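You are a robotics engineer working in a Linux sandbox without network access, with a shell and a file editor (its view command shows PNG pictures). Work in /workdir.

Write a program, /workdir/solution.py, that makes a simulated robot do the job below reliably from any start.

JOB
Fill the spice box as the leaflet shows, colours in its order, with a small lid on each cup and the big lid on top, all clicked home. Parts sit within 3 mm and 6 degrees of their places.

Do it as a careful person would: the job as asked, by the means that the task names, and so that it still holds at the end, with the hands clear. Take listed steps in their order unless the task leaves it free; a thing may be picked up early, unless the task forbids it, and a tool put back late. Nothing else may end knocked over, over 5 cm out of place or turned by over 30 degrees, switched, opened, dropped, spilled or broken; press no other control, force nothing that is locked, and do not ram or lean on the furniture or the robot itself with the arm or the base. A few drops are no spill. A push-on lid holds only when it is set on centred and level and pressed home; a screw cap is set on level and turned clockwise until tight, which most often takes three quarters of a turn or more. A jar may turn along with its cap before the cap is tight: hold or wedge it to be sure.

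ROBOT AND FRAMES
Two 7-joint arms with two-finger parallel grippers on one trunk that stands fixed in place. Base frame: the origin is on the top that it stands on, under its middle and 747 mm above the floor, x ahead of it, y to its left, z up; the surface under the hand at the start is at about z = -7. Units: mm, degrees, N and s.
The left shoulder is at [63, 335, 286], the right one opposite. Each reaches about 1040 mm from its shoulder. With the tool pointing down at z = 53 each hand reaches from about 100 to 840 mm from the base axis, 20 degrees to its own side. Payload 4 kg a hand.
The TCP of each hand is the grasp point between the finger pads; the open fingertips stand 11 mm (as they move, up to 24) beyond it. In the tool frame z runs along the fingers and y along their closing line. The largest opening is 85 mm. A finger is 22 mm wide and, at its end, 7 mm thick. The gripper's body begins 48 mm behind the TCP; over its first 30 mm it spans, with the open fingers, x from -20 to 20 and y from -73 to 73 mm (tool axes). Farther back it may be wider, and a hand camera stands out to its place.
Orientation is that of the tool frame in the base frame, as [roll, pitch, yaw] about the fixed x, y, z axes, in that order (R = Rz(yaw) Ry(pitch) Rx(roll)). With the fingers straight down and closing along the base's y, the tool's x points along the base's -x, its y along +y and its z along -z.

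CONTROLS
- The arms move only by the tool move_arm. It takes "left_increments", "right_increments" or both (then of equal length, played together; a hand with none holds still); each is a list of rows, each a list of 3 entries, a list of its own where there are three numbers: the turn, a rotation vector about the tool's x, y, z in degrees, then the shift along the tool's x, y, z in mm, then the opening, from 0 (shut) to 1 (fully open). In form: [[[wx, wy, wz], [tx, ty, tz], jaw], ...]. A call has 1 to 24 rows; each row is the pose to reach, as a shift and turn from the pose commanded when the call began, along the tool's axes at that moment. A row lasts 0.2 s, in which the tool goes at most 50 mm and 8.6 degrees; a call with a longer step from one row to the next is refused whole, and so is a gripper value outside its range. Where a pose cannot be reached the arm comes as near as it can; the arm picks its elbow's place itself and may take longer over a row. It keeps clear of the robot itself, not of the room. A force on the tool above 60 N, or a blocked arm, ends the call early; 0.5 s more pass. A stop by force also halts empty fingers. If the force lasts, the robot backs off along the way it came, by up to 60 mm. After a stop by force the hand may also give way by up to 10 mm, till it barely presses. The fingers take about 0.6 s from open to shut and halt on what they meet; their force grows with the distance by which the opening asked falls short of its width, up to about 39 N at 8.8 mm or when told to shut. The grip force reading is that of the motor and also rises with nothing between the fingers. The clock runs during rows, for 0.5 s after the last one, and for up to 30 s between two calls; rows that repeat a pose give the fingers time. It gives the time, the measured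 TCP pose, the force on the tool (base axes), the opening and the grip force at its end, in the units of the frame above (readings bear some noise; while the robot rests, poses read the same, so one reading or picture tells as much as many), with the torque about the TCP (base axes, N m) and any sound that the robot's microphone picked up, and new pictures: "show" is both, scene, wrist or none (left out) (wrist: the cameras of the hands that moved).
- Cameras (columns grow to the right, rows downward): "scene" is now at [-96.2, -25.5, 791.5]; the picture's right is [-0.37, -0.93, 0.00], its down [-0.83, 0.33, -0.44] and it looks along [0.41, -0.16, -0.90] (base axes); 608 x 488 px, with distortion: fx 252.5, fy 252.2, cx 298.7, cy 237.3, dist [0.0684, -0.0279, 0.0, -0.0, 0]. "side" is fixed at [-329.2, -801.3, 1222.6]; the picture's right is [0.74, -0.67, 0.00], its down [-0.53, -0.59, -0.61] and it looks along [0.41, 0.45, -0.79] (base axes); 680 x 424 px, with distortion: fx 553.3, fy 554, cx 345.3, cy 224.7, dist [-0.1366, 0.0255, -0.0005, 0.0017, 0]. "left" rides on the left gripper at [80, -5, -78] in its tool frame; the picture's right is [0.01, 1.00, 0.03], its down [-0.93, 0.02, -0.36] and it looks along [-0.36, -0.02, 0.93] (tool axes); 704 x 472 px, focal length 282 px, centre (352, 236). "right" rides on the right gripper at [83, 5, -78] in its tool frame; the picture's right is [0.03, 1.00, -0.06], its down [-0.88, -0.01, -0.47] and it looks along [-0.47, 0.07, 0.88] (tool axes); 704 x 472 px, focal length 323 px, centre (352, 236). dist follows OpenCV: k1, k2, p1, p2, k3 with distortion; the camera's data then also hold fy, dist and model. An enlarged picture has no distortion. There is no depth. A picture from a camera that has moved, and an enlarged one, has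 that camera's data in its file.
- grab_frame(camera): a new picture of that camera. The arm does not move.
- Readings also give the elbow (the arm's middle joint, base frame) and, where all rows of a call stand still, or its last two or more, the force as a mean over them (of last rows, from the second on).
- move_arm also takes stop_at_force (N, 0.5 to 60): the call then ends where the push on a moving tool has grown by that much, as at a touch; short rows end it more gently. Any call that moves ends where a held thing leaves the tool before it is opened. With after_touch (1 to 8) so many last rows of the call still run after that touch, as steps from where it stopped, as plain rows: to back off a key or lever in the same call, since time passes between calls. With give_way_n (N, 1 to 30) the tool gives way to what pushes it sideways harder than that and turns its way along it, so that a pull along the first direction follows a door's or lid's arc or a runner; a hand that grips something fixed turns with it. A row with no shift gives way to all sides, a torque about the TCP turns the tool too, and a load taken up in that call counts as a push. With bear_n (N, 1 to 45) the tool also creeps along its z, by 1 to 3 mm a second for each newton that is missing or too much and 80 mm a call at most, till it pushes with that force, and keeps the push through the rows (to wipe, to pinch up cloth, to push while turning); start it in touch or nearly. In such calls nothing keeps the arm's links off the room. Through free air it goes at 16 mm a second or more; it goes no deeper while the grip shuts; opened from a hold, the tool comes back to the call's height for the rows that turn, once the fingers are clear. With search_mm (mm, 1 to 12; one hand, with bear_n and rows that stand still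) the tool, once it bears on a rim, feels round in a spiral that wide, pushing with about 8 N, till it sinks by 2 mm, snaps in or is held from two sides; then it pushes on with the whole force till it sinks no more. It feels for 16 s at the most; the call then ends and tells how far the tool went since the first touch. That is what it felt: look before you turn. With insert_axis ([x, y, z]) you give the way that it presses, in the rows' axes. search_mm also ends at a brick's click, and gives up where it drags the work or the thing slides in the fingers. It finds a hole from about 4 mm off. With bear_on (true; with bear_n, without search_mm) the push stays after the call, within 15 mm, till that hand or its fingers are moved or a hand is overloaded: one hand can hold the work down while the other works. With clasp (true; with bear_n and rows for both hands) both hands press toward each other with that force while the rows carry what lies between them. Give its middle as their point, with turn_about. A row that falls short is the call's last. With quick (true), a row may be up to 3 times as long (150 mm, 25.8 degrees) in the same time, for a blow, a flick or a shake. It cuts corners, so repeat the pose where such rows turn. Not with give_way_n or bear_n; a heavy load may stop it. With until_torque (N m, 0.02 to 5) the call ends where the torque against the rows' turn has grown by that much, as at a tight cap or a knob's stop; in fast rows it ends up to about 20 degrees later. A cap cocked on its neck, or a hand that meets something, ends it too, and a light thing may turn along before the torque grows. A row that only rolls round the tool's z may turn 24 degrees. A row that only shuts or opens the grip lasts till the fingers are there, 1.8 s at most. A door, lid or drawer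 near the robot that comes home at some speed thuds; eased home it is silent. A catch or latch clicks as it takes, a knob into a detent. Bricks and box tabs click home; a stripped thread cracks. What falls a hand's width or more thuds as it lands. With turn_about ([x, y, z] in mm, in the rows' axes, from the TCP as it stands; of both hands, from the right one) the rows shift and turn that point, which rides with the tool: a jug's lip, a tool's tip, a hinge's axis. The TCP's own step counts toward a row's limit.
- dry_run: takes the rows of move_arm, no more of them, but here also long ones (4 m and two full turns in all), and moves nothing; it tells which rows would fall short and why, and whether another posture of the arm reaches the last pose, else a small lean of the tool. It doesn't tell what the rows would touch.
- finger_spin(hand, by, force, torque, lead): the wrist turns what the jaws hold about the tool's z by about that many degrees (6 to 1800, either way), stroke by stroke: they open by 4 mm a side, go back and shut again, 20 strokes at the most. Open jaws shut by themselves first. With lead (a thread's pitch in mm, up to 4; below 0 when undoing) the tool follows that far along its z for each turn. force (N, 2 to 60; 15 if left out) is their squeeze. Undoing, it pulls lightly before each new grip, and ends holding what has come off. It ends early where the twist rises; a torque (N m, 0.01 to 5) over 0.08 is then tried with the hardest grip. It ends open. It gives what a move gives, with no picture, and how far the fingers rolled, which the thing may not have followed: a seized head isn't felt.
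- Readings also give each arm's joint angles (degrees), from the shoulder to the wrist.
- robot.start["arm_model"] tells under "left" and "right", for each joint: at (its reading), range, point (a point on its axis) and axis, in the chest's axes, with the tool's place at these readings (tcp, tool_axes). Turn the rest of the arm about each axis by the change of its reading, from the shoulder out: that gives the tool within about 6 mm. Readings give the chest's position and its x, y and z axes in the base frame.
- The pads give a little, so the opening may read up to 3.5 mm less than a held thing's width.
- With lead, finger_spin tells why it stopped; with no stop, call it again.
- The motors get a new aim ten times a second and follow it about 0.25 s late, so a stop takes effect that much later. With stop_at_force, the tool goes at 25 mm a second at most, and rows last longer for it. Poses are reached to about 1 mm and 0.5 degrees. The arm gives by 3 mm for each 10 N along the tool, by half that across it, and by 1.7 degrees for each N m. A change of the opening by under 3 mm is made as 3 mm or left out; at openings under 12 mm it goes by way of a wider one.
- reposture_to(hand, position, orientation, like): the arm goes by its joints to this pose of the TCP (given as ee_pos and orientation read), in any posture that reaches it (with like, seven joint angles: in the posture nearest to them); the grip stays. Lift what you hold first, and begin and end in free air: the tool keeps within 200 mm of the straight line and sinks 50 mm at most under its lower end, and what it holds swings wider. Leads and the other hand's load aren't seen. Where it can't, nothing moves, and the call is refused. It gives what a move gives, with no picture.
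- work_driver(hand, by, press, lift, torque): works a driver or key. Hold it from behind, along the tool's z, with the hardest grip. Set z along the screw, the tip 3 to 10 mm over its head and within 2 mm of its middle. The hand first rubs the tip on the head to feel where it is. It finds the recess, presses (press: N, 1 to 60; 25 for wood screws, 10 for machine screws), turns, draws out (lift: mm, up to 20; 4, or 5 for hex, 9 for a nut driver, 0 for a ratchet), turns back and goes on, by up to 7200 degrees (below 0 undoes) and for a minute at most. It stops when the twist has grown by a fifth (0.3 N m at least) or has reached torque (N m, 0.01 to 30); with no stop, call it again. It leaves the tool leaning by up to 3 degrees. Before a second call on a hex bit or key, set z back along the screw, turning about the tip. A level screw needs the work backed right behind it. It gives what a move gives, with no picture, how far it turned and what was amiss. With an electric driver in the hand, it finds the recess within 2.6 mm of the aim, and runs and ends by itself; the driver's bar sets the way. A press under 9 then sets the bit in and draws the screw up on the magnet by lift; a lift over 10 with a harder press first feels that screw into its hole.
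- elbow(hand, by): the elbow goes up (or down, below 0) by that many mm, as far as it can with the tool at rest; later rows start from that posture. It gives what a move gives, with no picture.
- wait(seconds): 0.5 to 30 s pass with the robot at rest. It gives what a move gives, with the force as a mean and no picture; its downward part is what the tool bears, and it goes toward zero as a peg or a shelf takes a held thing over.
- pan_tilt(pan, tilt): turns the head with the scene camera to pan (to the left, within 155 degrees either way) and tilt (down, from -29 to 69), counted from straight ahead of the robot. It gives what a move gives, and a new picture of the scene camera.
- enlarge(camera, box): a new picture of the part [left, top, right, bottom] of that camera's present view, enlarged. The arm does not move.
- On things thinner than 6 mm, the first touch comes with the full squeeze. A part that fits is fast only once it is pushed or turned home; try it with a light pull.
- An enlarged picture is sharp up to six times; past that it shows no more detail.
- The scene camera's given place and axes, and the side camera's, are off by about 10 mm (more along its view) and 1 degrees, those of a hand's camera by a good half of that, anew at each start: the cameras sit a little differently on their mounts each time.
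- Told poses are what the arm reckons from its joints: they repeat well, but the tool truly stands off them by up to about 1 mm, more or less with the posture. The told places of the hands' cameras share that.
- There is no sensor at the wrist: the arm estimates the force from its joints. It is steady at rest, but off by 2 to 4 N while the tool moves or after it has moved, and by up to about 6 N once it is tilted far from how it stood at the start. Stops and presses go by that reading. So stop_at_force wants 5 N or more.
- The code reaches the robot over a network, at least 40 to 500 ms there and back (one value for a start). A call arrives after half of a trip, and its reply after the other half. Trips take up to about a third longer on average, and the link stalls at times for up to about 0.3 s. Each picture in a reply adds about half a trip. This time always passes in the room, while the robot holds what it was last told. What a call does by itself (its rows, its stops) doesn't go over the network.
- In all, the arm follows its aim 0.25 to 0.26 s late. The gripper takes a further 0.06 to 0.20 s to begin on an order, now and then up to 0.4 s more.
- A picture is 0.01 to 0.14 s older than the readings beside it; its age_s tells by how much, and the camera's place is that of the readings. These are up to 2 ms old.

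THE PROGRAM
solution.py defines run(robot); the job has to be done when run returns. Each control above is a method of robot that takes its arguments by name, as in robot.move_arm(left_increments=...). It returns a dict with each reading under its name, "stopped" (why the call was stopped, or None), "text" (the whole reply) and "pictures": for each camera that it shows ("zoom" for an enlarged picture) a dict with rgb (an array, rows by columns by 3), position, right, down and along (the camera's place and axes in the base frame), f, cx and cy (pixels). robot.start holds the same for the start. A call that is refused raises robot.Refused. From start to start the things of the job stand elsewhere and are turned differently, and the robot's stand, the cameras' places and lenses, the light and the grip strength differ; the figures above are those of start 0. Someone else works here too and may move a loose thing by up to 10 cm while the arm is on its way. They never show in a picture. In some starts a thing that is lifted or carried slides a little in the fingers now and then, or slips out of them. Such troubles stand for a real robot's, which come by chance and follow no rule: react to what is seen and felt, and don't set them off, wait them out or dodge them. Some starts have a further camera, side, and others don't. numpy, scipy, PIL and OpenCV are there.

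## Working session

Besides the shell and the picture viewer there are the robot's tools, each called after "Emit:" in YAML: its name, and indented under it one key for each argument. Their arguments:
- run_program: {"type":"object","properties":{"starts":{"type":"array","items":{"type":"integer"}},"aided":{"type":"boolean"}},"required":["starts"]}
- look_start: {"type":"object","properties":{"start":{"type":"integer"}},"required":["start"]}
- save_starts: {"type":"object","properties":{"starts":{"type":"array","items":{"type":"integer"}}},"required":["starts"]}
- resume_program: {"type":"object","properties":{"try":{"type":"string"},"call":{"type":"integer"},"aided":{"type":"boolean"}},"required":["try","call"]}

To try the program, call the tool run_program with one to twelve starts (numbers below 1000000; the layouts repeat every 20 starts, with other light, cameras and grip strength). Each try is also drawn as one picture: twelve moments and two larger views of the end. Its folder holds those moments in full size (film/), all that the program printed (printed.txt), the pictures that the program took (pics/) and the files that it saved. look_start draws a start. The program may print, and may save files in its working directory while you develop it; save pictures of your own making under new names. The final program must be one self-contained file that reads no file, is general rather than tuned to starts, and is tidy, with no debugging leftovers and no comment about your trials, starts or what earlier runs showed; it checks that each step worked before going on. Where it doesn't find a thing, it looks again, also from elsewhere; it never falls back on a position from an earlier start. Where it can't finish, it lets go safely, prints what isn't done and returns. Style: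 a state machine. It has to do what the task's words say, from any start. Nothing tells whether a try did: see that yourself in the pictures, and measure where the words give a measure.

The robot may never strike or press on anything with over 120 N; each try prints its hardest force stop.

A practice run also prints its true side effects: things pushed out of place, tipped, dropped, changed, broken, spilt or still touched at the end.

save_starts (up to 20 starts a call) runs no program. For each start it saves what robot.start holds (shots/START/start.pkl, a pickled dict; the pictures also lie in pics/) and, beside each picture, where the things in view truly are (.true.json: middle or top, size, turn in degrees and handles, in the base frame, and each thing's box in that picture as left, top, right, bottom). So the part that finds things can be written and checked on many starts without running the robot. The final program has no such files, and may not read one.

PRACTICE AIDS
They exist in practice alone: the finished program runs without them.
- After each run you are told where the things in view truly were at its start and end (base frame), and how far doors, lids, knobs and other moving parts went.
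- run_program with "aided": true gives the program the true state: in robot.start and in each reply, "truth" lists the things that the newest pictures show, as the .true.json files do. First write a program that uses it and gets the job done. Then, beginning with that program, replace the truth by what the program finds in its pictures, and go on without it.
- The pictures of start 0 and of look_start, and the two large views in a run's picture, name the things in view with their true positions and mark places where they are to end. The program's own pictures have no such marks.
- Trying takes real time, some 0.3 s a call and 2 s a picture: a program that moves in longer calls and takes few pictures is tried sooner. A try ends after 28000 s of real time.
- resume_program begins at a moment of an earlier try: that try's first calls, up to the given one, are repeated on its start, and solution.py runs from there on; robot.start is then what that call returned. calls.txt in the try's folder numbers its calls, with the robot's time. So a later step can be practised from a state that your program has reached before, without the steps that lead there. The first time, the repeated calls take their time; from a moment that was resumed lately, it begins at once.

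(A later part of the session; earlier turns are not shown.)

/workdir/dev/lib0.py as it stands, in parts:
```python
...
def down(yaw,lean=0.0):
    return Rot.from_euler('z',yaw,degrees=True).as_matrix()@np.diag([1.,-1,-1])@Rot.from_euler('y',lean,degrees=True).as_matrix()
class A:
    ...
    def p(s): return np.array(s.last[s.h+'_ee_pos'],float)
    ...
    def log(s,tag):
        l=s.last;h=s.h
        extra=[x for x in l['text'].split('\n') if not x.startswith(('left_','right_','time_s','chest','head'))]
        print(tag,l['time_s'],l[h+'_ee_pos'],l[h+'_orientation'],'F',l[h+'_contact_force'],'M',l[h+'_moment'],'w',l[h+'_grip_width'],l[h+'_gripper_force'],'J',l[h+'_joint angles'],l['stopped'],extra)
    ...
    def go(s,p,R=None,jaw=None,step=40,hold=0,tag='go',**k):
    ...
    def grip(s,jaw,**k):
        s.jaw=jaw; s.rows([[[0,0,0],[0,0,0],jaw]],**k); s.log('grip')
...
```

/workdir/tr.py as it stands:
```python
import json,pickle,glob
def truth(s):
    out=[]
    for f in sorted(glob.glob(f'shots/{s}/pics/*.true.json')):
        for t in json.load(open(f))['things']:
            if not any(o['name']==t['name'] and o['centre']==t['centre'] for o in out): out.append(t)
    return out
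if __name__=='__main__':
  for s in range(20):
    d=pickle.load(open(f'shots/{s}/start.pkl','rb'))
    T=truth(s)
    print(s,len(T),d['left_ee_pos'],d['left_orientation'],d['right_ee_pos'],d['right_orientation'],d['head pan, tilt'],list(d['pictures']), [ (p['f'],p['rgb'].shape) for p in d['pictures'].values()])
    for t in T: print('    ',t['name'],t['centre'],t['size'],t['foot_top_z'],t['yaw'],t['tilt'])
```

View /workdir/runs/003_start0/film.png

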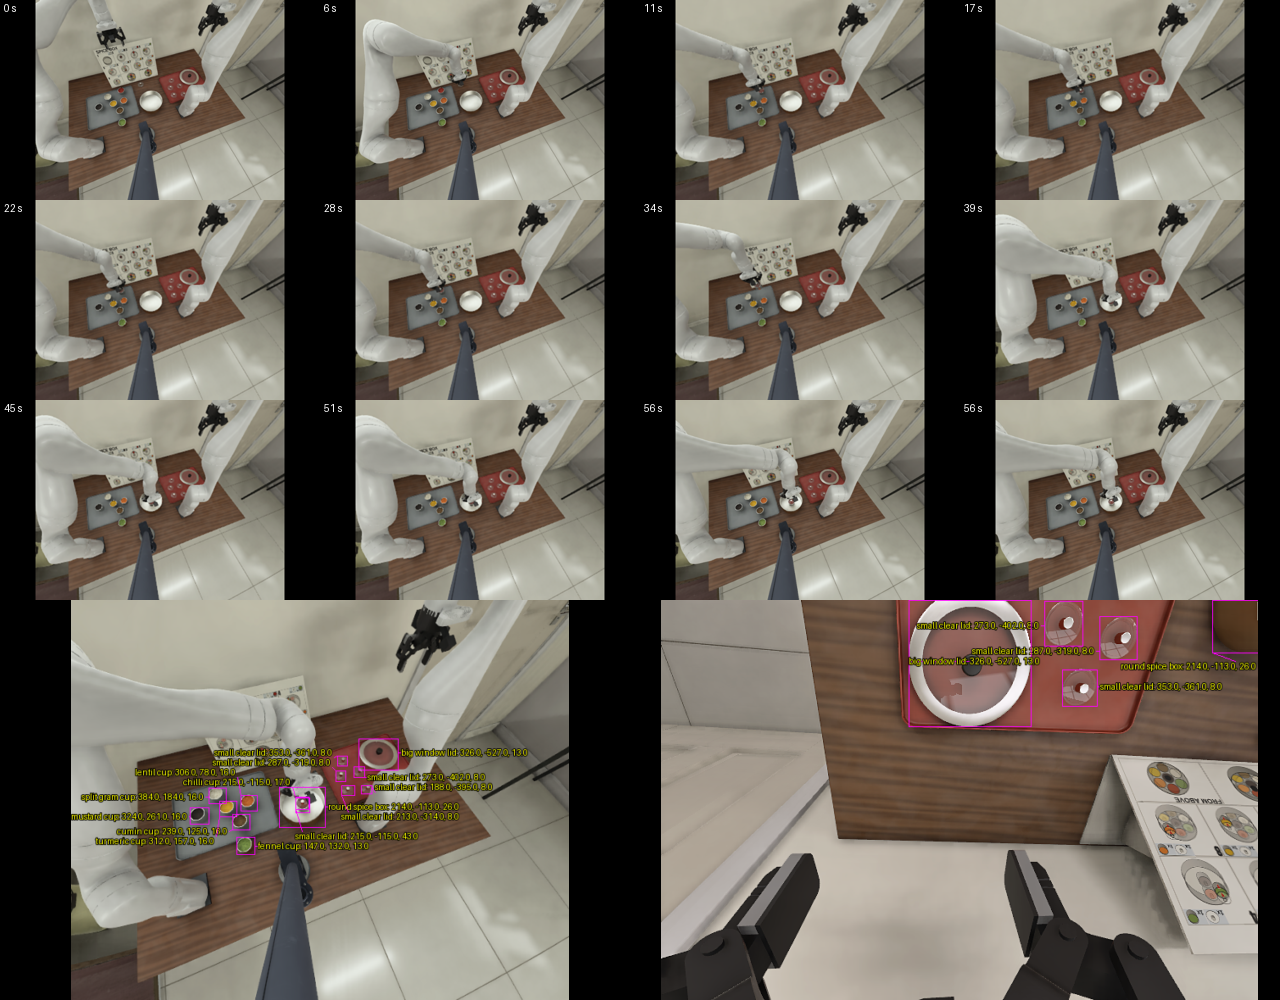

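```bash
cd /workdir; cat > dev/mont.py <<'E'
import cv2,numpy as np,sys
def mont(ims,cols,w=470,out='pics/m.png',labels=None):
    h=int(w*472/704)
    ims=[cv2.resize(i,(w,h),interpolation=cv2.INTER_AREA) for i in ims]
    if labels:
        for i,l in zip(ims,labels): cv2.putText(i,str(l),(4,14),0,0.5,(0,255,255),1)
    while len(ims)%cols: ims.append(np.zeros_like(ims[0]))
    cv2.imwrite(out,np.vstack([np.hstack(ims[r:r+cols]) for r in range(0,len(ims),cols)]))
if __name__=='__main__':
    fs=sys.argv[3:]
    mont([cv2.imread(f) for f in fs],int(sys.argv[1]),int(sys.argv[2]),labels=[f.split('/')[-1] for f in fs])
E
python3 dev/mont.py 4 450 $(ls runs/003_start0/pics/*left.png | tail -n +2| head -11) runs/003_start0/pics/*zoom.png
```

```text
(no output)
```

View /workdir/pics/m.png

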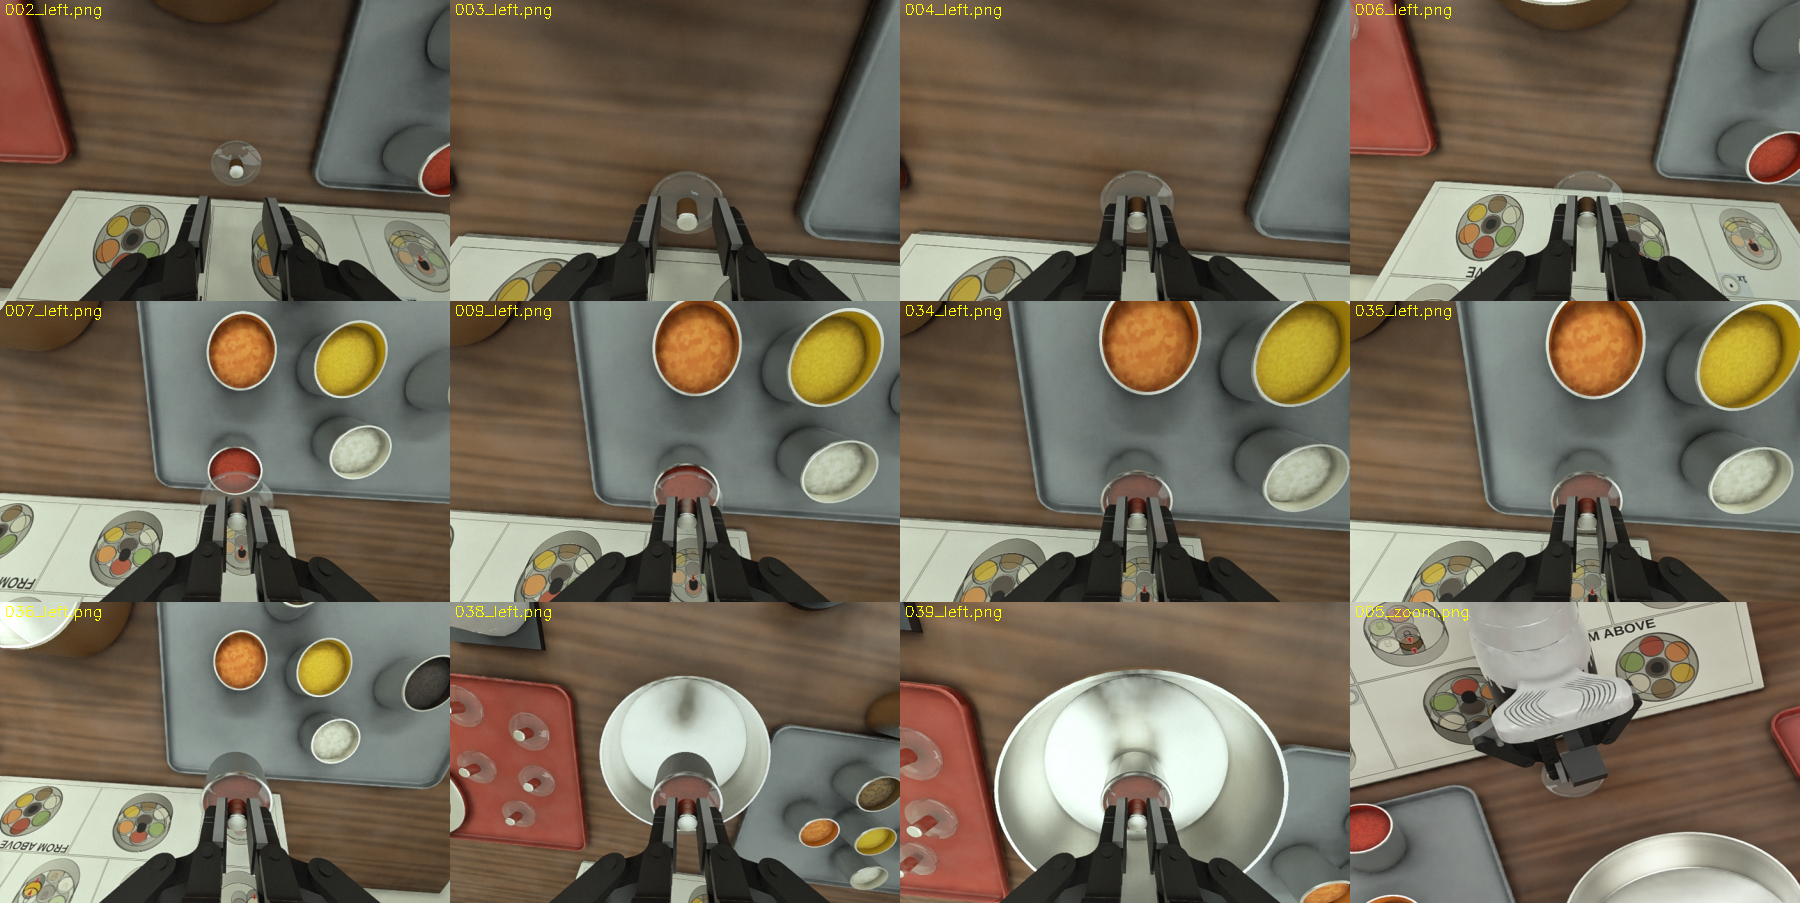

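```bash
cd /workdir; cat dev/lib0.py > solution.py; cat >> solution.py <<'E'
def proj(p,X):
    d=np.array(X)-p['position']; return p['cx']+p['f']*(d@p['right'])/(d@p['along']),p['cy']+p['f']*(d@p['down'])/(d@p['along'])
def near(r,xy,d=30):
    for t in r.get('truth',[]):
        if np.hypot(t['centre'][0]-xy[0],t['centre'][1]-xy[1])<d: print('    T',t['name'],t['centre'],t['foot_top_z'],t['tilt'],t['yaw'])
def run(robot):
    a=A(robot,'left'); b=A(robot,'right')
    def dry(a,poses):
        rows=[[list(Rot.from_matrix(a.R.T@R).as_rotvec(degrees=True)),list(a.R.T@(np.array(p)-a.p)),0.3] for p,R in poses]
        r=robot.dry_run(**{a.h+'_increments':rows}); print('DRY',{k:v for k,v in r.items() if k not in('truth',)})
    dry(a,[([400,100,200],down(90)),([400,330,100],down(0)),([320,330,30],down(0))])
    dry(a,[([400,100,200],down(90)),([400,330,100],down(0)),([310,330,30],down(0)),([300,330,30],down(0)),([280,330,30],down(0))])
    dry(a,[([400,100,200],down(90)),([300,100,100],down(0)),([33,166,60],down(-90,-20))])
    dry(b,[([400,-300,300],down(-90)),([300,100,100],down(0)),([33,166,60],down(0))])
    sc=robot.start['pictures']['scene']
    v=np.array([330,60,380])-sc['position']; v/=np.linalg.norm(v)
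    z=np.array([0,-1.,0]); z-=v*(z@v); z/=np.linalg.norm(z)
    R=np.stack([np.cross(-v,z),-v,z],1)
    if R[2,0]<0: R=np.stack([np.cross(v,z),v,z],1)
    a.go([400,60,380],down(90),jaw=0.3); a.go([400,60,380],down(0))
    a.go([330,0,380],R,hold=2)
    u,w=proj(sc,a.p-a.R[:,2]*90)
    r=robot.enlarge(camera='scene',box=[int(u-60),int(w-48),int(u+60),int(w+48)])
    pickle.dump((a.p,a.R,r['pictures']['zoom']),open('profile.pkl','wb'))
    a.go([330,0,380],R@Rot.from_euler('z',90,degrees=True).as_matrix(),hold=2)
    r=robot.enlarge(camera='scene',box=[int(u-60),int(w-48),int(u+60),int(w+48)])
    pickle.dump((a.p,a.R,r['pictures']['zoom']),open('profile2.pkl','wb'))
    a.go([330,0,380],R)
    a.go([350,0,300],down(-45))
    R=down(-90)
    for lid,cup,off in [((420,-92),(403,76),(2,0)),((287,-319),(306,78),(0,3))]:
        a.go([*lid,150],R,jaw=0.4); a.go([*lid,40],R); a.go([*lid,28],R,step=5); a.go([*lid,28],R); a.grip(0)
        a.go([*lid,150],R); c=np.array(cup)+off; a.go([*c,150],R); a.go([*c,85],R); a.go([*c,78],R,step=3); a.go([*c,76],R,show='wrist'); near(a.last,cup)
        a.go([*c,60],R,step=1.5,stop_at_force=6,show='wrist'); near(a.last,cup)
        a.rows([[[0,0,0],[0,0,0],0]]*6,bear_n=12,show='wrist'); a.log('bear12'); near(a.last,cup)
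        a.rows([[[0,0,0],[0,0,0],0]]*6,bear_n=25,show='wrist'); a.log('bear25'); near(a.last,cup)
        a.rows([[[0,0,0],[0,0,0],0]]*3); a.log('still')
        a.go([*c,90],R,step=5,show='wrist'); near(a.last,cup)
        a.go([*c,60],R,step=1.5,stop_at_force=6)
        a.grip(0.4); a.go([*c,150],R)
    a.go([300,500,250],down(0))
    b.last=a.last; a=b
    a.go([400,-500,250],down(-90),jaw=0.6);R=down(0)
    lid=(326,-527)
    a.go([*lid,150],R,show='wrist'); a.go([*lid,50],R); a.go([*lid,36],R,step=5); a.go([*lid,36],R,show='wrist'); a.grip(0,show='wrist')
    c=(214,-113)
    a.go([*lid,150],R);a.go([400,-330,150],R); a.go([*c,150],R,show='wrist');a.go([*c,110],R);a.go([*c,105],R,show='wrist'); near(a.last,c)
    a.go([*c,85],R,step=1.5,stop_at_force=6,show='wrist'); near(a.last,c)
    for n in (12,20,28,36,44):
        a.rows([[[0,0,0],[0,0,0],0]]*6,bear_n=n); a.log('bear%d'%n)
        if 'heard' in a.last['text']: break
    a.grip(0.6); a.go([*c,200],R,show='wrist'); near(a.last,c)
E
cat > dev/p.sh <<'E'
#!/bin/bash
sed 's/"[a-z]* joints allow[^"]*"//; s/ J \[[^]]*\]//' $1/printed.txt | cut -c1-${2:-220}
E
chmod +x dev/p.sh
```

```text
(no output)
```

Emit:
run_program:
  starts: [0]
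  aided: true

```text
start 0: the program ran to its end; ended at 108 s after 67 calls; force stops 0; side effects: none; picture: runs/004_start0/film.png
truly, at the start (base frame, mm): round spice box middle [214.0, -113.0, 26.0], turned 100.0 degrees; mustard cup middle [324.0, 261.0, 16.0], turned 170.0 degrees; chilli cup middle [403.0, 76.0, 16.0], turned 169.0 degrees; fennel cup middle [147.0, 132.0, 13.0], turned 126.0 degrees; split gram cup middle [383.0, 184.0, 16.0], turned 46.0 degrees; cumin cup middle [239.0, 125.0, 16.0], turned 36.0 degrees; turmeric cup middle [311.0, 157.0, 16.0], turned 103.0 degrees; lentil cup middle [306.0, 78.0, 16.0], turned -102.0 degrees; small clear lid middle [213.0, -314.0, 8.0], turned 95.0 degrees; small clear lid middle [287.0, -319.0, 8.0], turned -92.0 degrees; small clear lid middle [420.0, -92.0, 5.0], turned 89.0 degrees; small clear lid middle [188.0, -395.0, 8.0], turned -49.0 degrees; small clear lid middle [273.0, -402.0, 8.0], turned 65.0 degrees; small clear lid middle [353.0, -361.0, 8.0], turned -150.0 degrees; small clear lid middle [193.0, -458.0, 8.0], turned -17.0 degrees; big window lid middle [326.0, -527.0, 13.0], turned 109.0 degrees
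truly, at the end (base frame, mm): round spice box middle [213.0, -114.0, 26.0], turned 100.0 degrees; mustard cup middle [324.0, 261.0, 16.0], turned 170.0 degrees; chilli cup middle [404.0, 75.0, 16.0], turned 170.0 degrees; fennel cup middle [147.0, 132.0, 13.0], turned 126.0 degrees; split gram cup middle [384.0, 184.0, 16.0], turned 46.0 degrees; cumin cup middle [239.0, 125.0, 16.0], turned 36.0 degrees; turmeric cup middle [312.0, 157.0, 16.0], turned 103.0 degrees; lentil cup middle [306.0, 78.0, 16.0], turned -102.0 degrees; small clear lid middle [213.0, -314.0, 8.0], turned 95.0 degrees; small clear lid middle [305.0, 80.0, 46.0], turned -92.0 degrees; small clear lid middle [404.0, 75.0, 43.0], turned 89.0 degrees; small clear lid middle [188.0, -395.0, 8.0], turned -49.0 degrees; small clear lid middle [273.0, -402.0, 8.0], turned 65.0 degrees; small clear lid middle [353.0, -361.0, 8.0], turned -150.0 degrees; small clear lid middle [193.0, -458.0, 8.0], turned -17.0 degrees; big window lid middle [213.0, -114.0, 70.0], turned 110.0 degrees
0.9, 2.3, 0.9] M [-0.37, -0.1, 0.17] w 27.8 38.8 J [34.4, 17.9, -24.2, 134.9, 14.6, 29.4, -70.4] None ["right joints allow a turn about the tool's z of: [180.0, -330.0]"]
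    T round spice box [214.0, -113.0, 26.0] [-7.0, 60.0] 0 100.0
    T big window lid [214.0, -113.0, 82.0] [65.0, 99.0] 0 110.0
go 97.1 [213.5, -113.0, 93.5] [-179.9, 0.0, 0.0] F [-0.9, 2.6, 2.0] M [-0.43, -0.17, 0.15] w 27.8 38.2 J [36.2, 19.7, -22.5, 135.8, 16.5, 26.8, -72.3] stopped in row 11 (right hand): the force on the tool changed by as much as was asked; the commanded pose now lies on the row's line, as far along as the tool got ["right joints allow a turn about the tool's z of: [190.0, -330.0]", "stopped in row 11 (right hand): the force on the tool changed by as much as was asked; the commanded pose now lies on the row's line, as far along as the tool got"]
    T round spice box [214.0, -113.0, 26.0] [-7.0, 60.0] 0 100.0
    T big window lid [214.0, -113.0, 71.0] [54.0, 87.0] 0 110.0
bear12 98.9 [213.7, -112.9, 93.3] [-179.9, 0.0, 0.0] F [-1.5, 1.4, 10.8] M [-0.46, -0.13, 0.15] w 27.8 38.7 J [36.2, 19.7, -22.4, 135.8, 16.6, 26.7, -72.4] None ["right joints allow a turn about the tool's z of: [190.0, -330.0]"]
bear20 100.6 [213.6, -112.7, 93.0] [-179.9, -0.1, 0.0] F [-2.8, 0.0, 20.2] M [-0.5, -0.14, 0.14] w 27.8 38.6 J [36.4, 19.8, -22.3, 135.9, 16.7, 26.6, -72.5] None ["right joints allow a turn about the tool's z of: [190.0, -330.0]"]
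bear28 102.4 [214.1, -112.6, 88.2] [179.9, -0.1, -0.1] F [-1.8, -1.4, 25.1] M [-0.41, -0.14, 0.12] w 27.8 38.3 J [37.5, 20.7, -21.3, 136.0, 17.6, 25.7, -73.5] None ["right joints allow a turn about the tool's z of: [190.0, -320.0]"]
bear36 104.1 [214.1, -112.8, 86.9] [179.8, -0.1, -0.1] F [-4.1, -2.2, 35.1] M [-0.43, -0.09, 0.14] w 27.8 39.1 J [37.6, 20.8, -21.1, 136.1, 17.8, 25.5, -73.7] None ["right joints allow a turn about the tool's z of: [190.0, -320.0]", 'heard: snap']
grip 106.1 [213.6, -113.7, 87.1] [179.8, -0.1, 0.0] F [-0.9, 2.8, 1.6] M [-0.41, -0.13, 0.09] w 50.7 0.1 J [37.6, 20.8, -21.1, 136.2, 17.7, 25.4, -73.6] None ["right joints allow a turn about the tool's z of: [190.0, -330.0]"]
go 107.5 [214.4, -111.8, 188.5] [179.9, -0.2, 0.0] F [-1.7, 0.6, -0.2] M [-0.2, -0.3, -0.04] w 50.7 0.0 J [28.4, 5.6, -28.2, 126.3, 3.8, 48.8, -59.0] None ["right joints allow a turn about the tool's z of: [120.0, -320.0]"]
    T round spice box [213.0, -114.0, 26.0] [-7.0, 60.0] 0 100.0
    T big window lid [213.0, -114.0, 70.0] [53.0, 86.0] 0 110.0
```

```bash
cd /workdir; d=$(ls -d runs/* | tail -1); dev/p.sh $d 700 | grep -v "^go.*None \[\]"; ls $d $d/pics/*.png; python3 dev/mont.py 2 800 $d/pics/*zoom.png
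```

```text
DRY {'stopped': None, 'text': 'every row is in reach', 'every row is in reach': '', 'pictures': {}}
DRY {'stopped': None, 'text': 'left hand would fall short: row 5 (row 5: joint 4 at its end (1 is at the shoulder); short by 14.0 mm and 0.0 degrees; no clear posture reaches the last pose from here; it does with the tool turned by [15.0, 0.0, 0.0] degrees about the base axes)', 'left hand would fall short': 'row 5 (row 5: joint 4 at its end (1 is at the shoulder); short by 14.0 mm and 0.0 degrees; no clear posture reaches the last pose from here; it does with the tool turned by [15.0, 0.0, 0.0] degrees about the base axes)', 'pictures': {}}
DRY {'stopped': None, 'text': 'every row is in reach', 'every row is in reach': '', 'pictures': {}}
DRY {'stopped': None, 'text': 'every row is in reach', 'every row is in reach': '', 'pictures': {}}
go 3.5 [410.4, 54.6, 374.0] [-179.9, 0.2, 97.1] F [-0.2, -0.8, 0.9] M [0.24, -0.15, 0.02] w 25.2 0.1 None ['left hand out of reach, approached as far as the arm can: row 12 (row 12: joint 6, 7 at its end (1 is at the shoulder); short by 13.0 mm and 7.0 degrees)', ]
go 4.3 [409.5, 54.4, 373.4] [-179.9, 0.2, 97.2] F [0.2, -0.2, 0.6] M [0.08, -0.05, 0.06] w 25.2 0.0 None ['left hand out of reach, approached as far as the arm can: row 1 (row 1: joint 6, 7 at its end (1 is at the shoulder); short by 1.0 mm and 7.0 degrees)', ]
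go 5.3 [401.5, 50.4, 372.4] [171.7, 2.9, 88.6] F [0.0, -0.1, -1.3] M [0.11, -0.07, 0.0] w 25.2 0.0 None ['left hand out of reach, approached as far as the arm can: row 2 (row 2: joint 6, 7 at its end (1 is at the shoulder); short by 2.0 mm and 4.0 degrees)', ]
grip 22.2 [420.6, -91.9, 27.9] [179.5, 0.0, -90.2] F [-1.2, -0.7, -0.5] M [0.23, -0.12, 0.12] w 13.7 39.0 None []
    T chilli cup [403.0, 76.0, 16.0] [-4.0, 36.0] 0 169.0
    T small clear lid [404.0, 75.0, 52.0] [40.0, 65.0] 1 89.0
go 29.9 [404.9, 76.3, 70.6] [-179.7, 0.0, -89.9] F [2.3, -2.2, 1.7] M [0.43, 0.32, 0.15] w 13.7 38.6 stopped in row 7 (left hand): the force on the tool changed by as much as was asked; the commanded pose now lies on the row's line, as far along as the tool got [, "stopped in row 7 (left hand): the force on the tool changed by as much as was asked; the commanded pose now lies on the row's line, as far along as the tool got"]
    T chilli cup [404.0, 75.0, 16.0] [-4.0, 36.0] 0 169.0
    T small clear lid [405.0, 76.0, 48.0] [35.0, 60.0] 1 89.0
bear12 31.8 [405.2, 75.9, 67.0] [-179.6, -0.1, -89.9] F [1.2, -1.3, 12.3] M [0.33, 0.27, 0.16] w 13.7 38.3 None []
    T chilli cup [405.0, 75.0, 16.0] [-4.0, 36.0] 0 170.0
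    T small clear lid [405.0, 75.0, 44.0] [32.0, 56.0] 0 89.0
bear25 33.6 [406.1, 74.5, 63.3] [-179.4, -0.2, -89.9] F [0.4, 0.0, 22.8] M [0.26, 0.38, 0.09] w 13.7 38.8 None [, 'heard: snap']
    T chilli cup [406.0, 74.0, 16.0] [-4.0, 36.0] 0 170.0
    T small clear lid [406.0, 74.0, 43.0] [31.0, 55.0] 0 89.0
still 34.8 [406.2, 74.4, 63.3] [-179.4, -0.2, -89.9] F [0.5, -0.2, 22.3] M [0.25, 0.35, 0.09] w 13.7 39.4 None []
    T chilli cup [403.0, 78.0, 33.0] [12.0, 53.0] 1 169.0
    T small clear lid [404.0, 77.0, 60.0] [47.0, 72.0] 1 88.0
go 40.2 [405.4, 75.2, 63.6] [180.0, -0.2, -89.9] F [0.2, -0.9, -0.1] M [0.21, 0.02, 0.18] w 13.7 38.5 stopped in row 14 (left hand): the force on the tool changed by as much as was asked; the commanded pose now lies on the row's line, as far along as the tool got [, "stopped in row 14 (left hand): the force on the tool changed by as much as was asked; the commanded pose now lies on the row's line, as far along as the tool got"]
grip 41.2 [404.7, 76.6, 63.4] [180.0, -0.2, -89.9] F [0.3, -1.0, -0.4] M [0.14, -0.03, 0.11] w 34.4 0.0 None []
grip 50.5 [285.7, -320.3, 28.8] [-180.0, 0.0, -90.3] F [-0.2, 0.7, 4.1] M [-0.16, 0.03, 0.07] w 13.7 38.6 None []
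    T lentil cup [306.0, 78.0, 16.0] [-4.0, 36.0] 0 -102.0
    T small clear lid [306.0, 80.0, 56.0] [44.0, 68.0] 0 -93.0
go 61.0 [306.3, 81.4, 68.4] [180.0, 0.0, -89.8] F [1.4, -1.7, 0.0] M [0.29, 0.25, 0.19] w 13.7 38.9 stopped in row 9 (left hand): the force on the tool changed by as much as was asked; the commanded pose now lies on the row's line, as far along as the tool got [, "stopped in row 9 (left hand): the force on the tool changed by as much as was asked; the commanded pose now lies on the row's line, as far along as the tool got"]
    T lentil cup [306.0, 78.0, 16.0] [-4.0, 36.0] 0 -102.0
    T small clear lid [306.0, 81.0, 48.0] [36.0, 60.0] 0 -92.0
bear12 62.8 [306.4, 81.0, 68.1] [-179.8, 0.2, -89.9] F [1.7, -0.7, 12.4] M [0.38, 0.35, 0.24] w 13.7 38.8 None []
    T lentil cup [306.0, 78.0, 16.0] [-4.0, 36.0] 0 -102.0
    T small clear lid [306.0, 81.0, 48.0] [35.0, 60.0] 1 -92.0
bear25 64.6 [306.6, 80.2, 67.3] [-179.7, 0.5, -89.9] F [0.8, 0.7, 24.6] M [0.64, 0.46, 0.19] w 13.7 38.7 None []
    T lentil cup [306.0, 78.0, 16.0] [-4.0, 36.0] 0 -102.0
    T small clear lid [306.0, 80.0, 47.0] [33.0, 60.0] 4 -92.0
still 65.8 [306.7, 80.1, 67.2] [-179.7, 0.5, -89.9] F [0.9, 0.5, 24.4] M [0.62, 0.45, 0.19] w 13.7 38.9 None []
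    T lentil cup [305.0, 78.0, 16.0] [-4.0, 36.0] 0 -102.0
    T small clear lid [305.0, 82.0, 60.0] [47.0, 73.0] 2 -92.0
go 70.4 [305.7, 81.5, 67.5] [-179.8, -0.2, -90.0] F [-0.3, -0.4, -0.5] M [0.2, -0.01, 0.21] w 13.7 38.7 stopped in row 12 (left hand): the force on the tool changed by as much as was asked; the commanded pose now lies on the row's line, as far along as the tool got [, "stopped in row 12 (left hand): the force on the tool changed by as much as was asked; the commanded pose now lies on the row's line, as far along as the tool got"]
grip 71.4 [305.6, 81.5, 67.4] [-179.9, -0.2, -90.0] F [0.6, 0.2, -1.1] M [0.08, 0.11, 0.14] w 34.4 0.2 None []
grip 85.7 [325.8, -527.4, 35.6] [179.9, -0.3, -0.4] F [-1.5, 1.3, 0.8] M [-0.21, -0.23, 0.1] w 27.8 39.1 None []
    T round spice box [214.0, -113.0, 26.0] [-7.0, 60.0] 0 100.0
    T big window lid [214.0, -113.0, 82.0] [65.0, 99.0] 0 110.0
go 97.1 [213.5, -113.0, 93.5] [-179.9, 0.0, 0.0] F [-0.9, 2.6, 2.0] M [-0.43, -0.17, 0.15] w 27.8 38.2 stopped in row 11 (right hand): the force on the tool changed by as much as was asked; the commanded pose now lies on the row's line, as far along as the tool got [, "stopped in row 11 (right hand): the force on the tool changed by as much as was asked; the commanded pose now lies on the row's line, as far along as the tool got"]
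    T round spice box [214.0, -113.0, 26.0] [-7.0, 60.0] 0 100.0
    T big window lid [214.0, -113.0, 71.0] [54.0, 87.0] 0 110.0
bear12 98.9 [213.7, -112.9, 93.3] [-179.9, 0.0, 0.0] F [-1.5, 1.4, 10.8] M [-0.46, -0.13, 0.15] w 27.8 38.7 None []
bear20 100.6 [213.6, -112.7, 93.0] [-179.9, -0.1, 0.0] F [-2.8, 0.0, 20.2] M [-0.5, -0.14, 0.14] w 27.8 38.6 None []
bear28 102.4 [214.1, -112.6, 88.2] [179.9, -0.1, -0.1] F [-1.8, -1.4, 25.1] M [-0.41, -0.14, 0.12] w 27.8 38.3 None []
bear36 104.1 [214.1, -112.8, 86.9] [179.8, -0.1, -0.1] F [-4.1, -2.2, 35.1] M [-0.43, -0.09, 0.14] w 27.8 39.1 None [, 'heard: snap']
grip 106.1 [213.6, -113.7, 87.1] [179.8, -0.1, 0.0] F [-0.9, 2.8, 1.6] M [-0.41, -0.13, 0.09] w 50.7 0.1 None []
    T round spice box [213.0, -114.0, 26.0] [-7.0, 60.0] 0 100.0
    T big window lid [213.0, -114.0, 70.0] [53.0, 86.0] 0 110.0
runs/004_start0/pics/000_left.png
runs/004_start0/pics/000_right.png
runs/004_start0/pics/000_scene.png
runs/004_start0/pics/000_side.png
runs/004_start0/pics/009_zoom.png
runs/004_start0/pics/012_zoom.png
runs/004_start0/pics/026_left.png
runs/004_start0/pics/028_left.png
runs/004_start0/pics/029_left.png
runs/004_start0/pics/030_left.png
runs/004_start0/pics/033_left.png
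runs/004_start0/pics/050_left.png
runs/004_start0/pics/051_left.png
runs/004_start0/pics/052_left.png
runs/004_start0/pics/054_left.png
runs/004_start0/pics/056_left.png
runs/004_start0/pics/064_right.png
runs/004_start0/pics/068_right.png
runs/004_start0/pics/069_right.png
runs/004_start0/pics/073_right.png
runs/004_start0/pics/076_right.png
runs/004_start0/pics/077_right.png
runs/004_start0/pics/085_right.png

runs/004_start0:
calls.txt
film
film.png
pics
printed.txt
profile.pkl
profile2.pkl
solution.py
```

```bash
cd /workdir; python3 -c "
import pickle,cv2,numpy as np
out=[]
for f,ax in (('profile',0),('profile2',1)):
    p,R,c=pickle.load(open(f'runs/004_start0/{f}.pkl','rb'))
    a,z=np.meshgrid(np.arange(-130,130,0.5),np.arange(-260,40,0.5))
    X=p+a[...,None]*R[:,ax]+z[...,None]*R[:,2]-c['position']
    u=c['cx']+c['f']*(X@c['right'])/(X@c['along']);v=c['cy']+c['f']*(X@c['down'])/(X@c['along'])
    im=cv2.remap(np.ascontiguousarray(c['rgb'][...,::-1]),u.astype('f4'),v.astype('f4'),1)
    im=(255*(im/255)**0.7).astype('u1')
    for k in range(-100,101,50): cv2.line(im,(2*(k+130),0),(2*(k+130),600),(0,255,0),1); cv2.putText(im,str(k),(2*(k+130),12),0,0.4,(0,0,255))
    for k in range(-250,41,50): cv2.line(im,(0,2*(k+260)),(520,2*(k+260)),(0,255,0),1); cv2.putText(im,str(k),(0,2*(k+260)),0,0.4,(0,0,255))
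    out.append(im)
cv2.imwrite('pics/m.png',np.hstack(out))
"
```

```text
(no output)
```

View /workdir/pics/m.png

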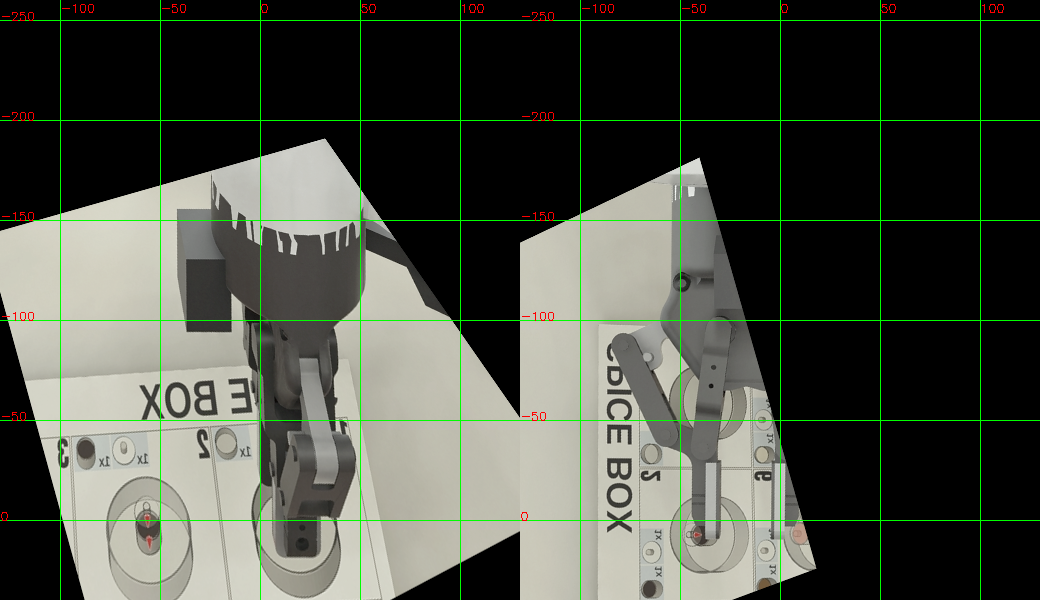

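Emit:
save_starts:
  starts: [20,21,22,23,24,25,26,27,28,29,30,31,32,33,34,35,36,37,38,39]

```text
shots/20: start.pkl, pics/000_scene.true.json, pics/000_right.true.json, pics/000_left.true.json, pics/000_side.true.json
shots/21: start.pkl, pics/000_scene.true.json, pics/000_right.true.json, pics/000_left.true.json, pics/000_side.true.json
shots/22: start.pkl, pics/000_scene.true.json, pics/000_right.true.json, pics/000_left.true.json, pics/000_side.true.json
shots/23: start.pkl, pics/000_scene.true.json, pics/000_right.true.json, pics/000_left.true.json, pics/000_side.true.json
shots/24: start.pkl, pics/000_scene.true.json, pics/000_right.true.json, pics/000_left.true.json, pics/000_side.true.json
shots/25: start.pkl, pics/000_scene.true.json, pics/000_right.true.json, pics/000_left.true.json, pics/000_side.true.json
shots/26: start.pkl, pics/000_scene.true.json, pics/000_right.true.json, pics/000_left.true.json, pics/000_side.true.json
shots/27: start.pkl, pics/000_scene.true.json, pics/000_right.true.json, pics/000_left.true.json, pics/000_side.true.json
shots/28: start.pkl, pics/000_scene.true.json, pics/000_right.true.json, pics/000_left.true.json, pics/000_side.true.json
shots/29: start.pkl, pics/000_scene.true.json, pics/000_right.true.json, pics/000_left.true.json, pics/000_side.true.json
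shots/30: start.pkl, pics/000_scene.true.json, pics/000_right.true.json, pics/000_left.true.json, pics/000_side.true.json
shots/31: start.pkl, pics/000_scene.true.json, pics/000_right.true.json, pics/000_left.true.json, pics/000_side.true.json
shots/32: start.pkl, pics/000_scene.true.json, pics/000_right.true.json, pics/000_left.true.json, pics/000_side.true.json
shots/33: start.pkl, pics/000_scene.true.json, pics/000_right.true.json, pics/000_left.true.json, pics/000_side.true.json
shots/34: start.pkl, pics/000_scene.true.json, pics/000_right.true.json, pics/000_left.true.json, pics/000_side.true.json
shots/35: start.pkl, pics/000_scene.true.json, pics/000_right.true.json, pics/000_left.true.json, pics/000_side.true.json
shots/36: start.pkl, pics/000_scene.true.json, pics/000_right.true.json, pics/000_left.true.json, pics/000_side.true.json
shots/37: start.pkl, pics/000_scene.true.json, pics/000_right.true.json, pics/000_left.true.json, pics/000_side.true.json
shots/38: start.pkl, pics/000_scene.true.json, pics/000_right.true.json, pics/000_left.true.json, pics/000_side.true.json
shots/39: start.pkl, pics/000_scene.true.json, pics/000_right.true.json, pics/000_left.true.json, pics/000_side.true.json
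```

```bash
cd /workdir; mv tr.py dev/; python3 -c "
import sys; sys.path.insert(0,'dev')
from tr import *
import numpy as np
for s in (0,20,5,25):
    T=truth(s); print(s,[(t['name'][:5],[int(x) for x in t['centre']]) for t in T[:9]],T[0]['size'])
for s in range(40):
    T=truth(s); o=[]
    for t in T:
        c=np.array(t['centre'][:2]); rl=np.linalg.norm(c-[60,330]); rr=np.linalg.norm(c-[60,-330])
        if not(260<rl<690 or 260<rr<690): o.append((t['name'][-3:],int(rl),int(rr)))
    if s<24: print(s,len(T),T[0]['size'][0],o)
print([truth(s)[1]['name'][:4] for s in range(40)])
print([len(glob.glob(f'shots/{s}/pics/*.png')) for s in range(40)], max(t['tilt'] for s in range(40) for t in truth(s)))
A=np.array([[truth(s)[0]['size'][0],truth(s)[0]['size'][2],truth(s)[1]['size'][0],truth(s)[1]['size'][2],truth(s)[9]['size'][2],truth(s)[-1]['size'][2]] for s in range(40)])
print(A.mean(0),A.min(0),A.max(0),(A/A[:,:1]).mean(0)*175)
"
python3 -c "
import cv2,numpy as np
ims=[cv2.imread(f'/workdir/shots/{s}/pics/000_side.png') for s in (1,2,3,4,5,6)]
cv2.imwrite('/workdir/pics/m.png',np.vstack([np.hstack(ims[r*3:r*3+3]) for r in range(2)]))
"
```

```text
0 [('round', [214, -113, 26]), ('musta', [324, 261, 16]), ('chill', [403, 76, 16]), ('fenne', [147, 132, 13]), ('split', [383, 184, 16]), ('cumin', [239, 125, 16]), ('turme', [311, 157, 16]), ('lenti', [306, 78, 16]), ('small', [213, -314, 8])] [172.0, 172.0, 67.0]
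20 [('round', [214, -113, 26]), ('musta', [324, 261, 16]), ('chill', [403, 76, 16]), ('fenne', [148, 133, 13]), ('split', [383, 184, 16]), ('cumin', [239, 125, 16]), ('turme', [311, 157, 16]), ('lenti', [306, 78, 16]), ('small', [213, -314, 8])] [172.0, 172.0, 67.0]
5 [('round', [369, 8, 25]), ('cumin', [358, 397, 15]), ('fenne', [317, 235, 15]), ('musta', [174, 416, 11]), ('split', [424, 223, 15]), ('chill', [322, -236, 15]), ('turme', [345, 294, 15]), ('lenti', [231, 332, 15]), ('small', [240, -158, 7])] [177.0, 177.0, 69.0]
25 [('round', [369, 8, 25]), ('cumin', [358, 397, 15]), ('fenne', [317, 235, 15]), ('musta', [174, 416, 11]), ('split', [424, 223, 15]), ('chill', [322, -236, 15]), ('turme', [345, 294, 15]), ('lenti', [231, 332, 15]), ('small', [240, -158, 7])] [177.0, 177.0, 69.0]
0 16 172.0 [('lid', 736, 143), ('lid', 762, 224), ('lid', 799, 184)]
1 16 182.0 [('lid', 727, 145)]
2 16 176.0 [('lid', 199, 700), ('lid', 713, 254)]
3 16 167.0 [('cup', 185, 776), ('lid', 733, 198)]
4 16 184.0 [('cup', 177, 743)]
5 16 177.0 [('cup', 142, 754)]
6 16 176.0 [('cup', 697, 113), ('lid', 798, 242)]
7 16 186.0 [('cup', 182, 697), ('lid', 691, 179), ('lid', 718, 247), ('lid', 759, 200)]
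8 16 186.0 [('cup', 223, 808), ('cup', 698, 225)]
9 16 167.0 [('cup', 172, 740)]
10 16 175.0 [('cup', 246, 775), ('cup', 178, 765), ('lid', 728, 190)]
11 16 172.0 [('lid', 696, 159), ('lid', 781, 195)]
12 16 186.0 [('cup', 243, 726), ('lid', 744, 217)]
13 16 170.0 [('cup', 251, 740), ('cup', 177, 745)]
14 16 179.0 [('lid', 744, 229)]
15 16 174.0 [('lid', 240, 768), ('lid', 135, 711)]
16 16 164.0 [('cup', 175, 776), ('cup', 216, 726), ('lid', 702, 185)]
17 16 170.0 [('cup', 871, 250), ('lid', 728, 191), ('lid', 797, 238)]
18 16 172.0 [('cup', 781, 226), ('lid', 716, 221)]
19 16 164.0 [('cup', 223, 790), ('cup', 223, 846), ('cup', 218, 720)]
20 16 172.0 [('lid', 736, 143), ('lid', 762, 224), ('lid', 799, 184)]
21 16 182.0 [('lid', 727, 145)]
22 16 176.0 [('lid', 199, 700), ('lid', 713, 254)]
23 16 167.0 [('cup', 185, 776), ('lid', 733, 198)]
['must', 'cumi', 'cumi', 'fenn', 'fenn', 'cumi', 'cumi', 'cumi', 'fenn', 'cumi', 'cumi', 'chil', 'cumi', 'turm', 'fenn', 'cumi', 'cumi', 'cumi', 'chil', 'chil', 'must', 'cumi', 'cumi', 'fenn', 'fenn', 'cumi', 'cumi', 'cumi', 'fenn', 'cumi', 'cumi', 'chil', 'cumi', 'turm', 'fenn', 'cumi', 'cumi', 'cumi', 'chil', 'chil']
[4, 4, 4, 4, 4, 4, 4, 4, 4, 4, 4, 4, 4, 4, 4, 4, 4, 4, 4, 4, 4, 4, 4, 4, 4, 4, 4, 4, 4, 4, 4, 4, 4, 4, 4, 4, 4, 4, 4, 4] 0
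[174.95  68.3   52.3   40.2   24.15  33.15] [164.  64.  49.  38.  23.  31.] [186.  73.  56.  43.  26.  35.] [175.          68.31298816  52.31514188  40.21025378  24.15679021
  33.16374368]
```

View /workdir/pics/m.png

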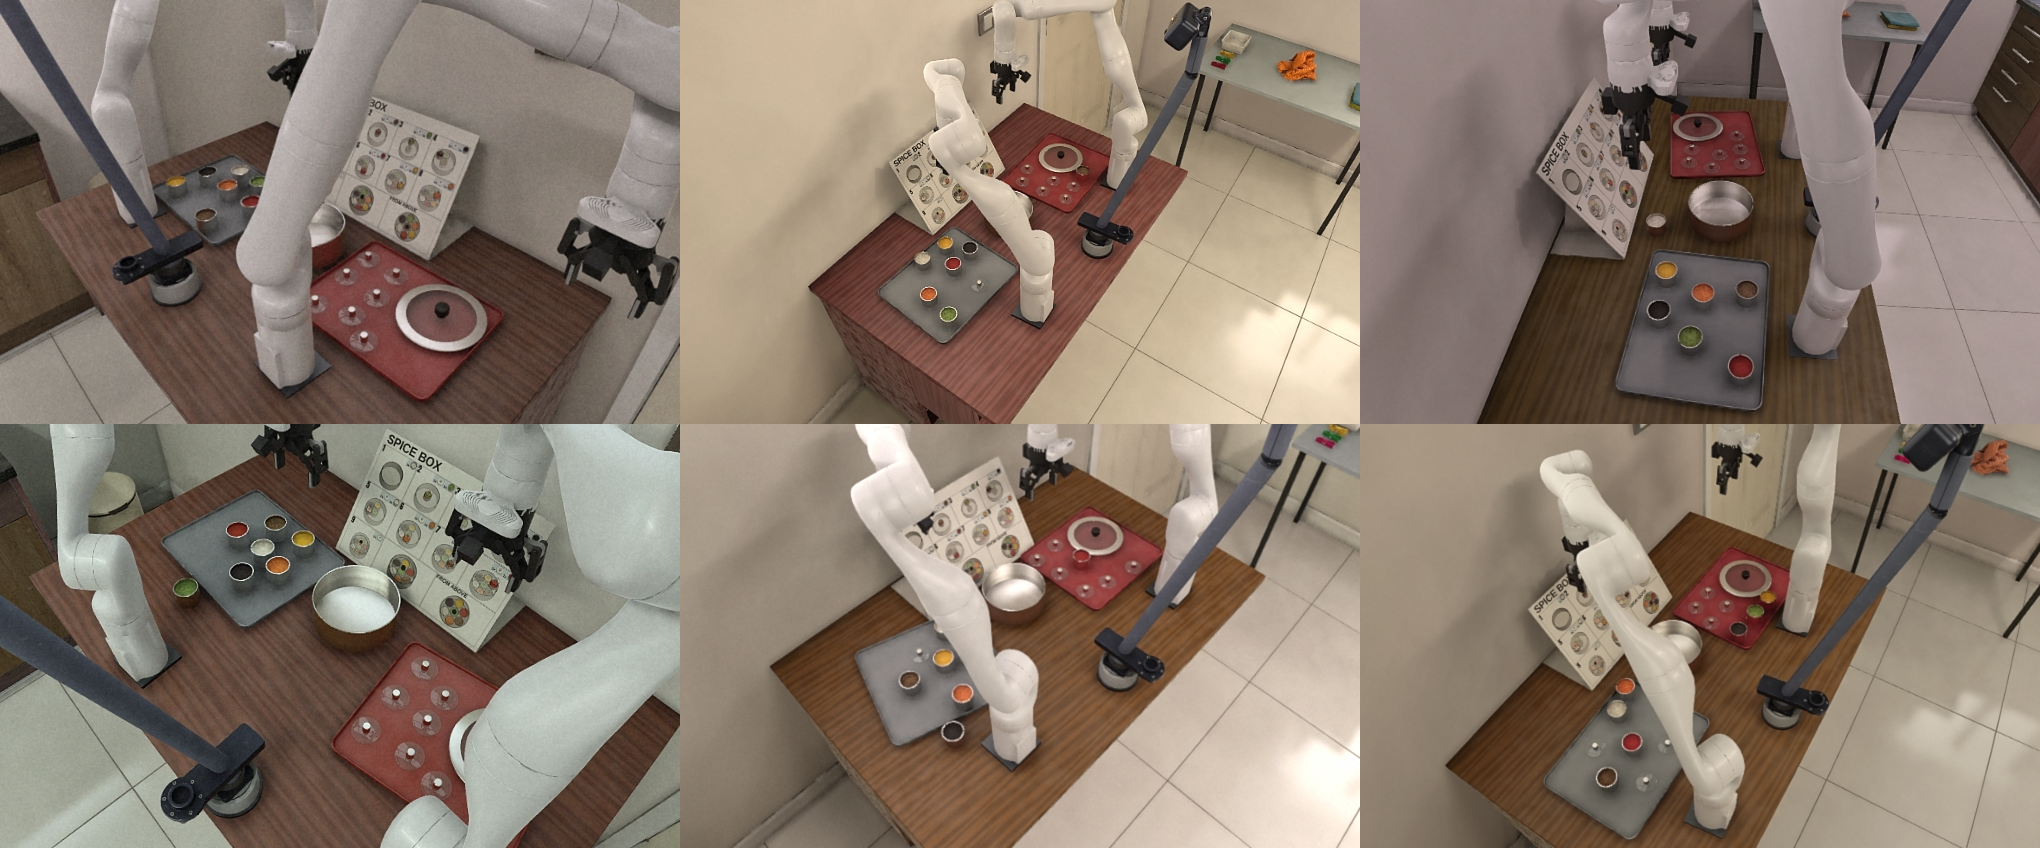

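```bash
cd /workdir; cat dev/lib0.py > solution.py; cat >> solution.py <<'E'
def run(robot):
    data={'start':robot.start,'views':[]}
    arms={h:A(robot,h) for h in('left','right')}
    base={'left':np.array([60,330.]),'right':np.array([60,-330.])}
    def state(a):
        d=a.p[:2]-base[a.h]; az=np.degrees(np.arctan2(d[1],d[0])); R=a.R
        yaw=np.degrees(np.arctan2(R[1,0],R[0,0])); psi=(yaw-az+180)%360-180
        return np.array([np.hypot(*d),az,a.p[2],psi,np.degrees(np.arcsin(R[2,0]))])
    def pose(a,s):
        return np.array([*(base[a.h]+s[0]*np.array([np.cos(np.radians(s[1])),np.sin(np.radians(s[1]))])),s[2]]),down(s[1]+s[3],s[4])
    def polar(a,s1,**k):
        s0=state(a); s1=np.array(s1,float); d=s1-s0
        n=int(max(1,np.ceil(np.linalg.norm([d[0],np.radians(d[1])*max(s0[0],s1[0]),d[2]])/40),np.ceil(np.hypot(d[1]+d[3],d[4])/7.5)))
        P=[pose(a,s0+d*i/n) for i in range(1,n+1)]+[pose(a,s1)]
        while P:
            c,P=P[:21],P[21:]
            rows=[[list(Rot.from_matrix(a.R.T@R).as_rotvec(degrees=True)),list(a.R.T@(p-a.p)),1.0] for p,R in c]
            a.rows(rows,**({} if P else k))
            if 'reach' in a.last['text'] or a.last['stopped']: a.log('TROUBLE')
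    for h,sg in(('left',1),('right',-1)):
        a=arms[h]; s=state(a); print(h,s.round(),a.last[h+'_joint angles'])
        polar(a,[320,s[1],300,s[3],0])
        polar(a,[320,55*sg,260,0,0])
    r=robot.pan_tilt(pan=0,tilt=58); data['scene']=r['pictures']['scene']
    r=robot.enlarge(camera='scene',box=[170,90,430,290]); data['leaf']=r['pictures']['zoom']
    r=robot.enlarge(camera='scene',box=[90,150,330,350]); data['sl']=r['pictures']['zoom']
    r=robot.enlarge(camera='scene',box=[270,150,510,350]); data['sr']=r['pictures']['zoom']
    box=np.array(robot.start['truth'][0]['centre'][:2])
    for h,sg in(('left',1),('right',-1)):
        a=arms[h]; a.last=r=robot.wait(seconds=0.5)
        d=box-base[h]; rb=np.hypot(*d); ab=np.degrees(np.arctan2(d[1],d[0]))
        for s in [(320,35*sg,240,0,0),(360,0,260,0,10),(340,-55*sg,240,0,0),(rb,ab,230,0,15),(rb-20,ab,170,100,0),(rb-20,ab,170,-100,0),(rb-50,ab,140,-60*sg,-15),(290,-10*sg,160,-90*sg,15),(290,10*sg,170,70*sg,0)]:
            polar(a,s,show='wrist'); data['views'].append((h,a.last))
        polar(a,[320,55*sg,260,0,0])
    pickle.dump(data,open('data.pkl','wb'))
E
cp solution.py dev/collect1.py
```

```text
(no output)
```

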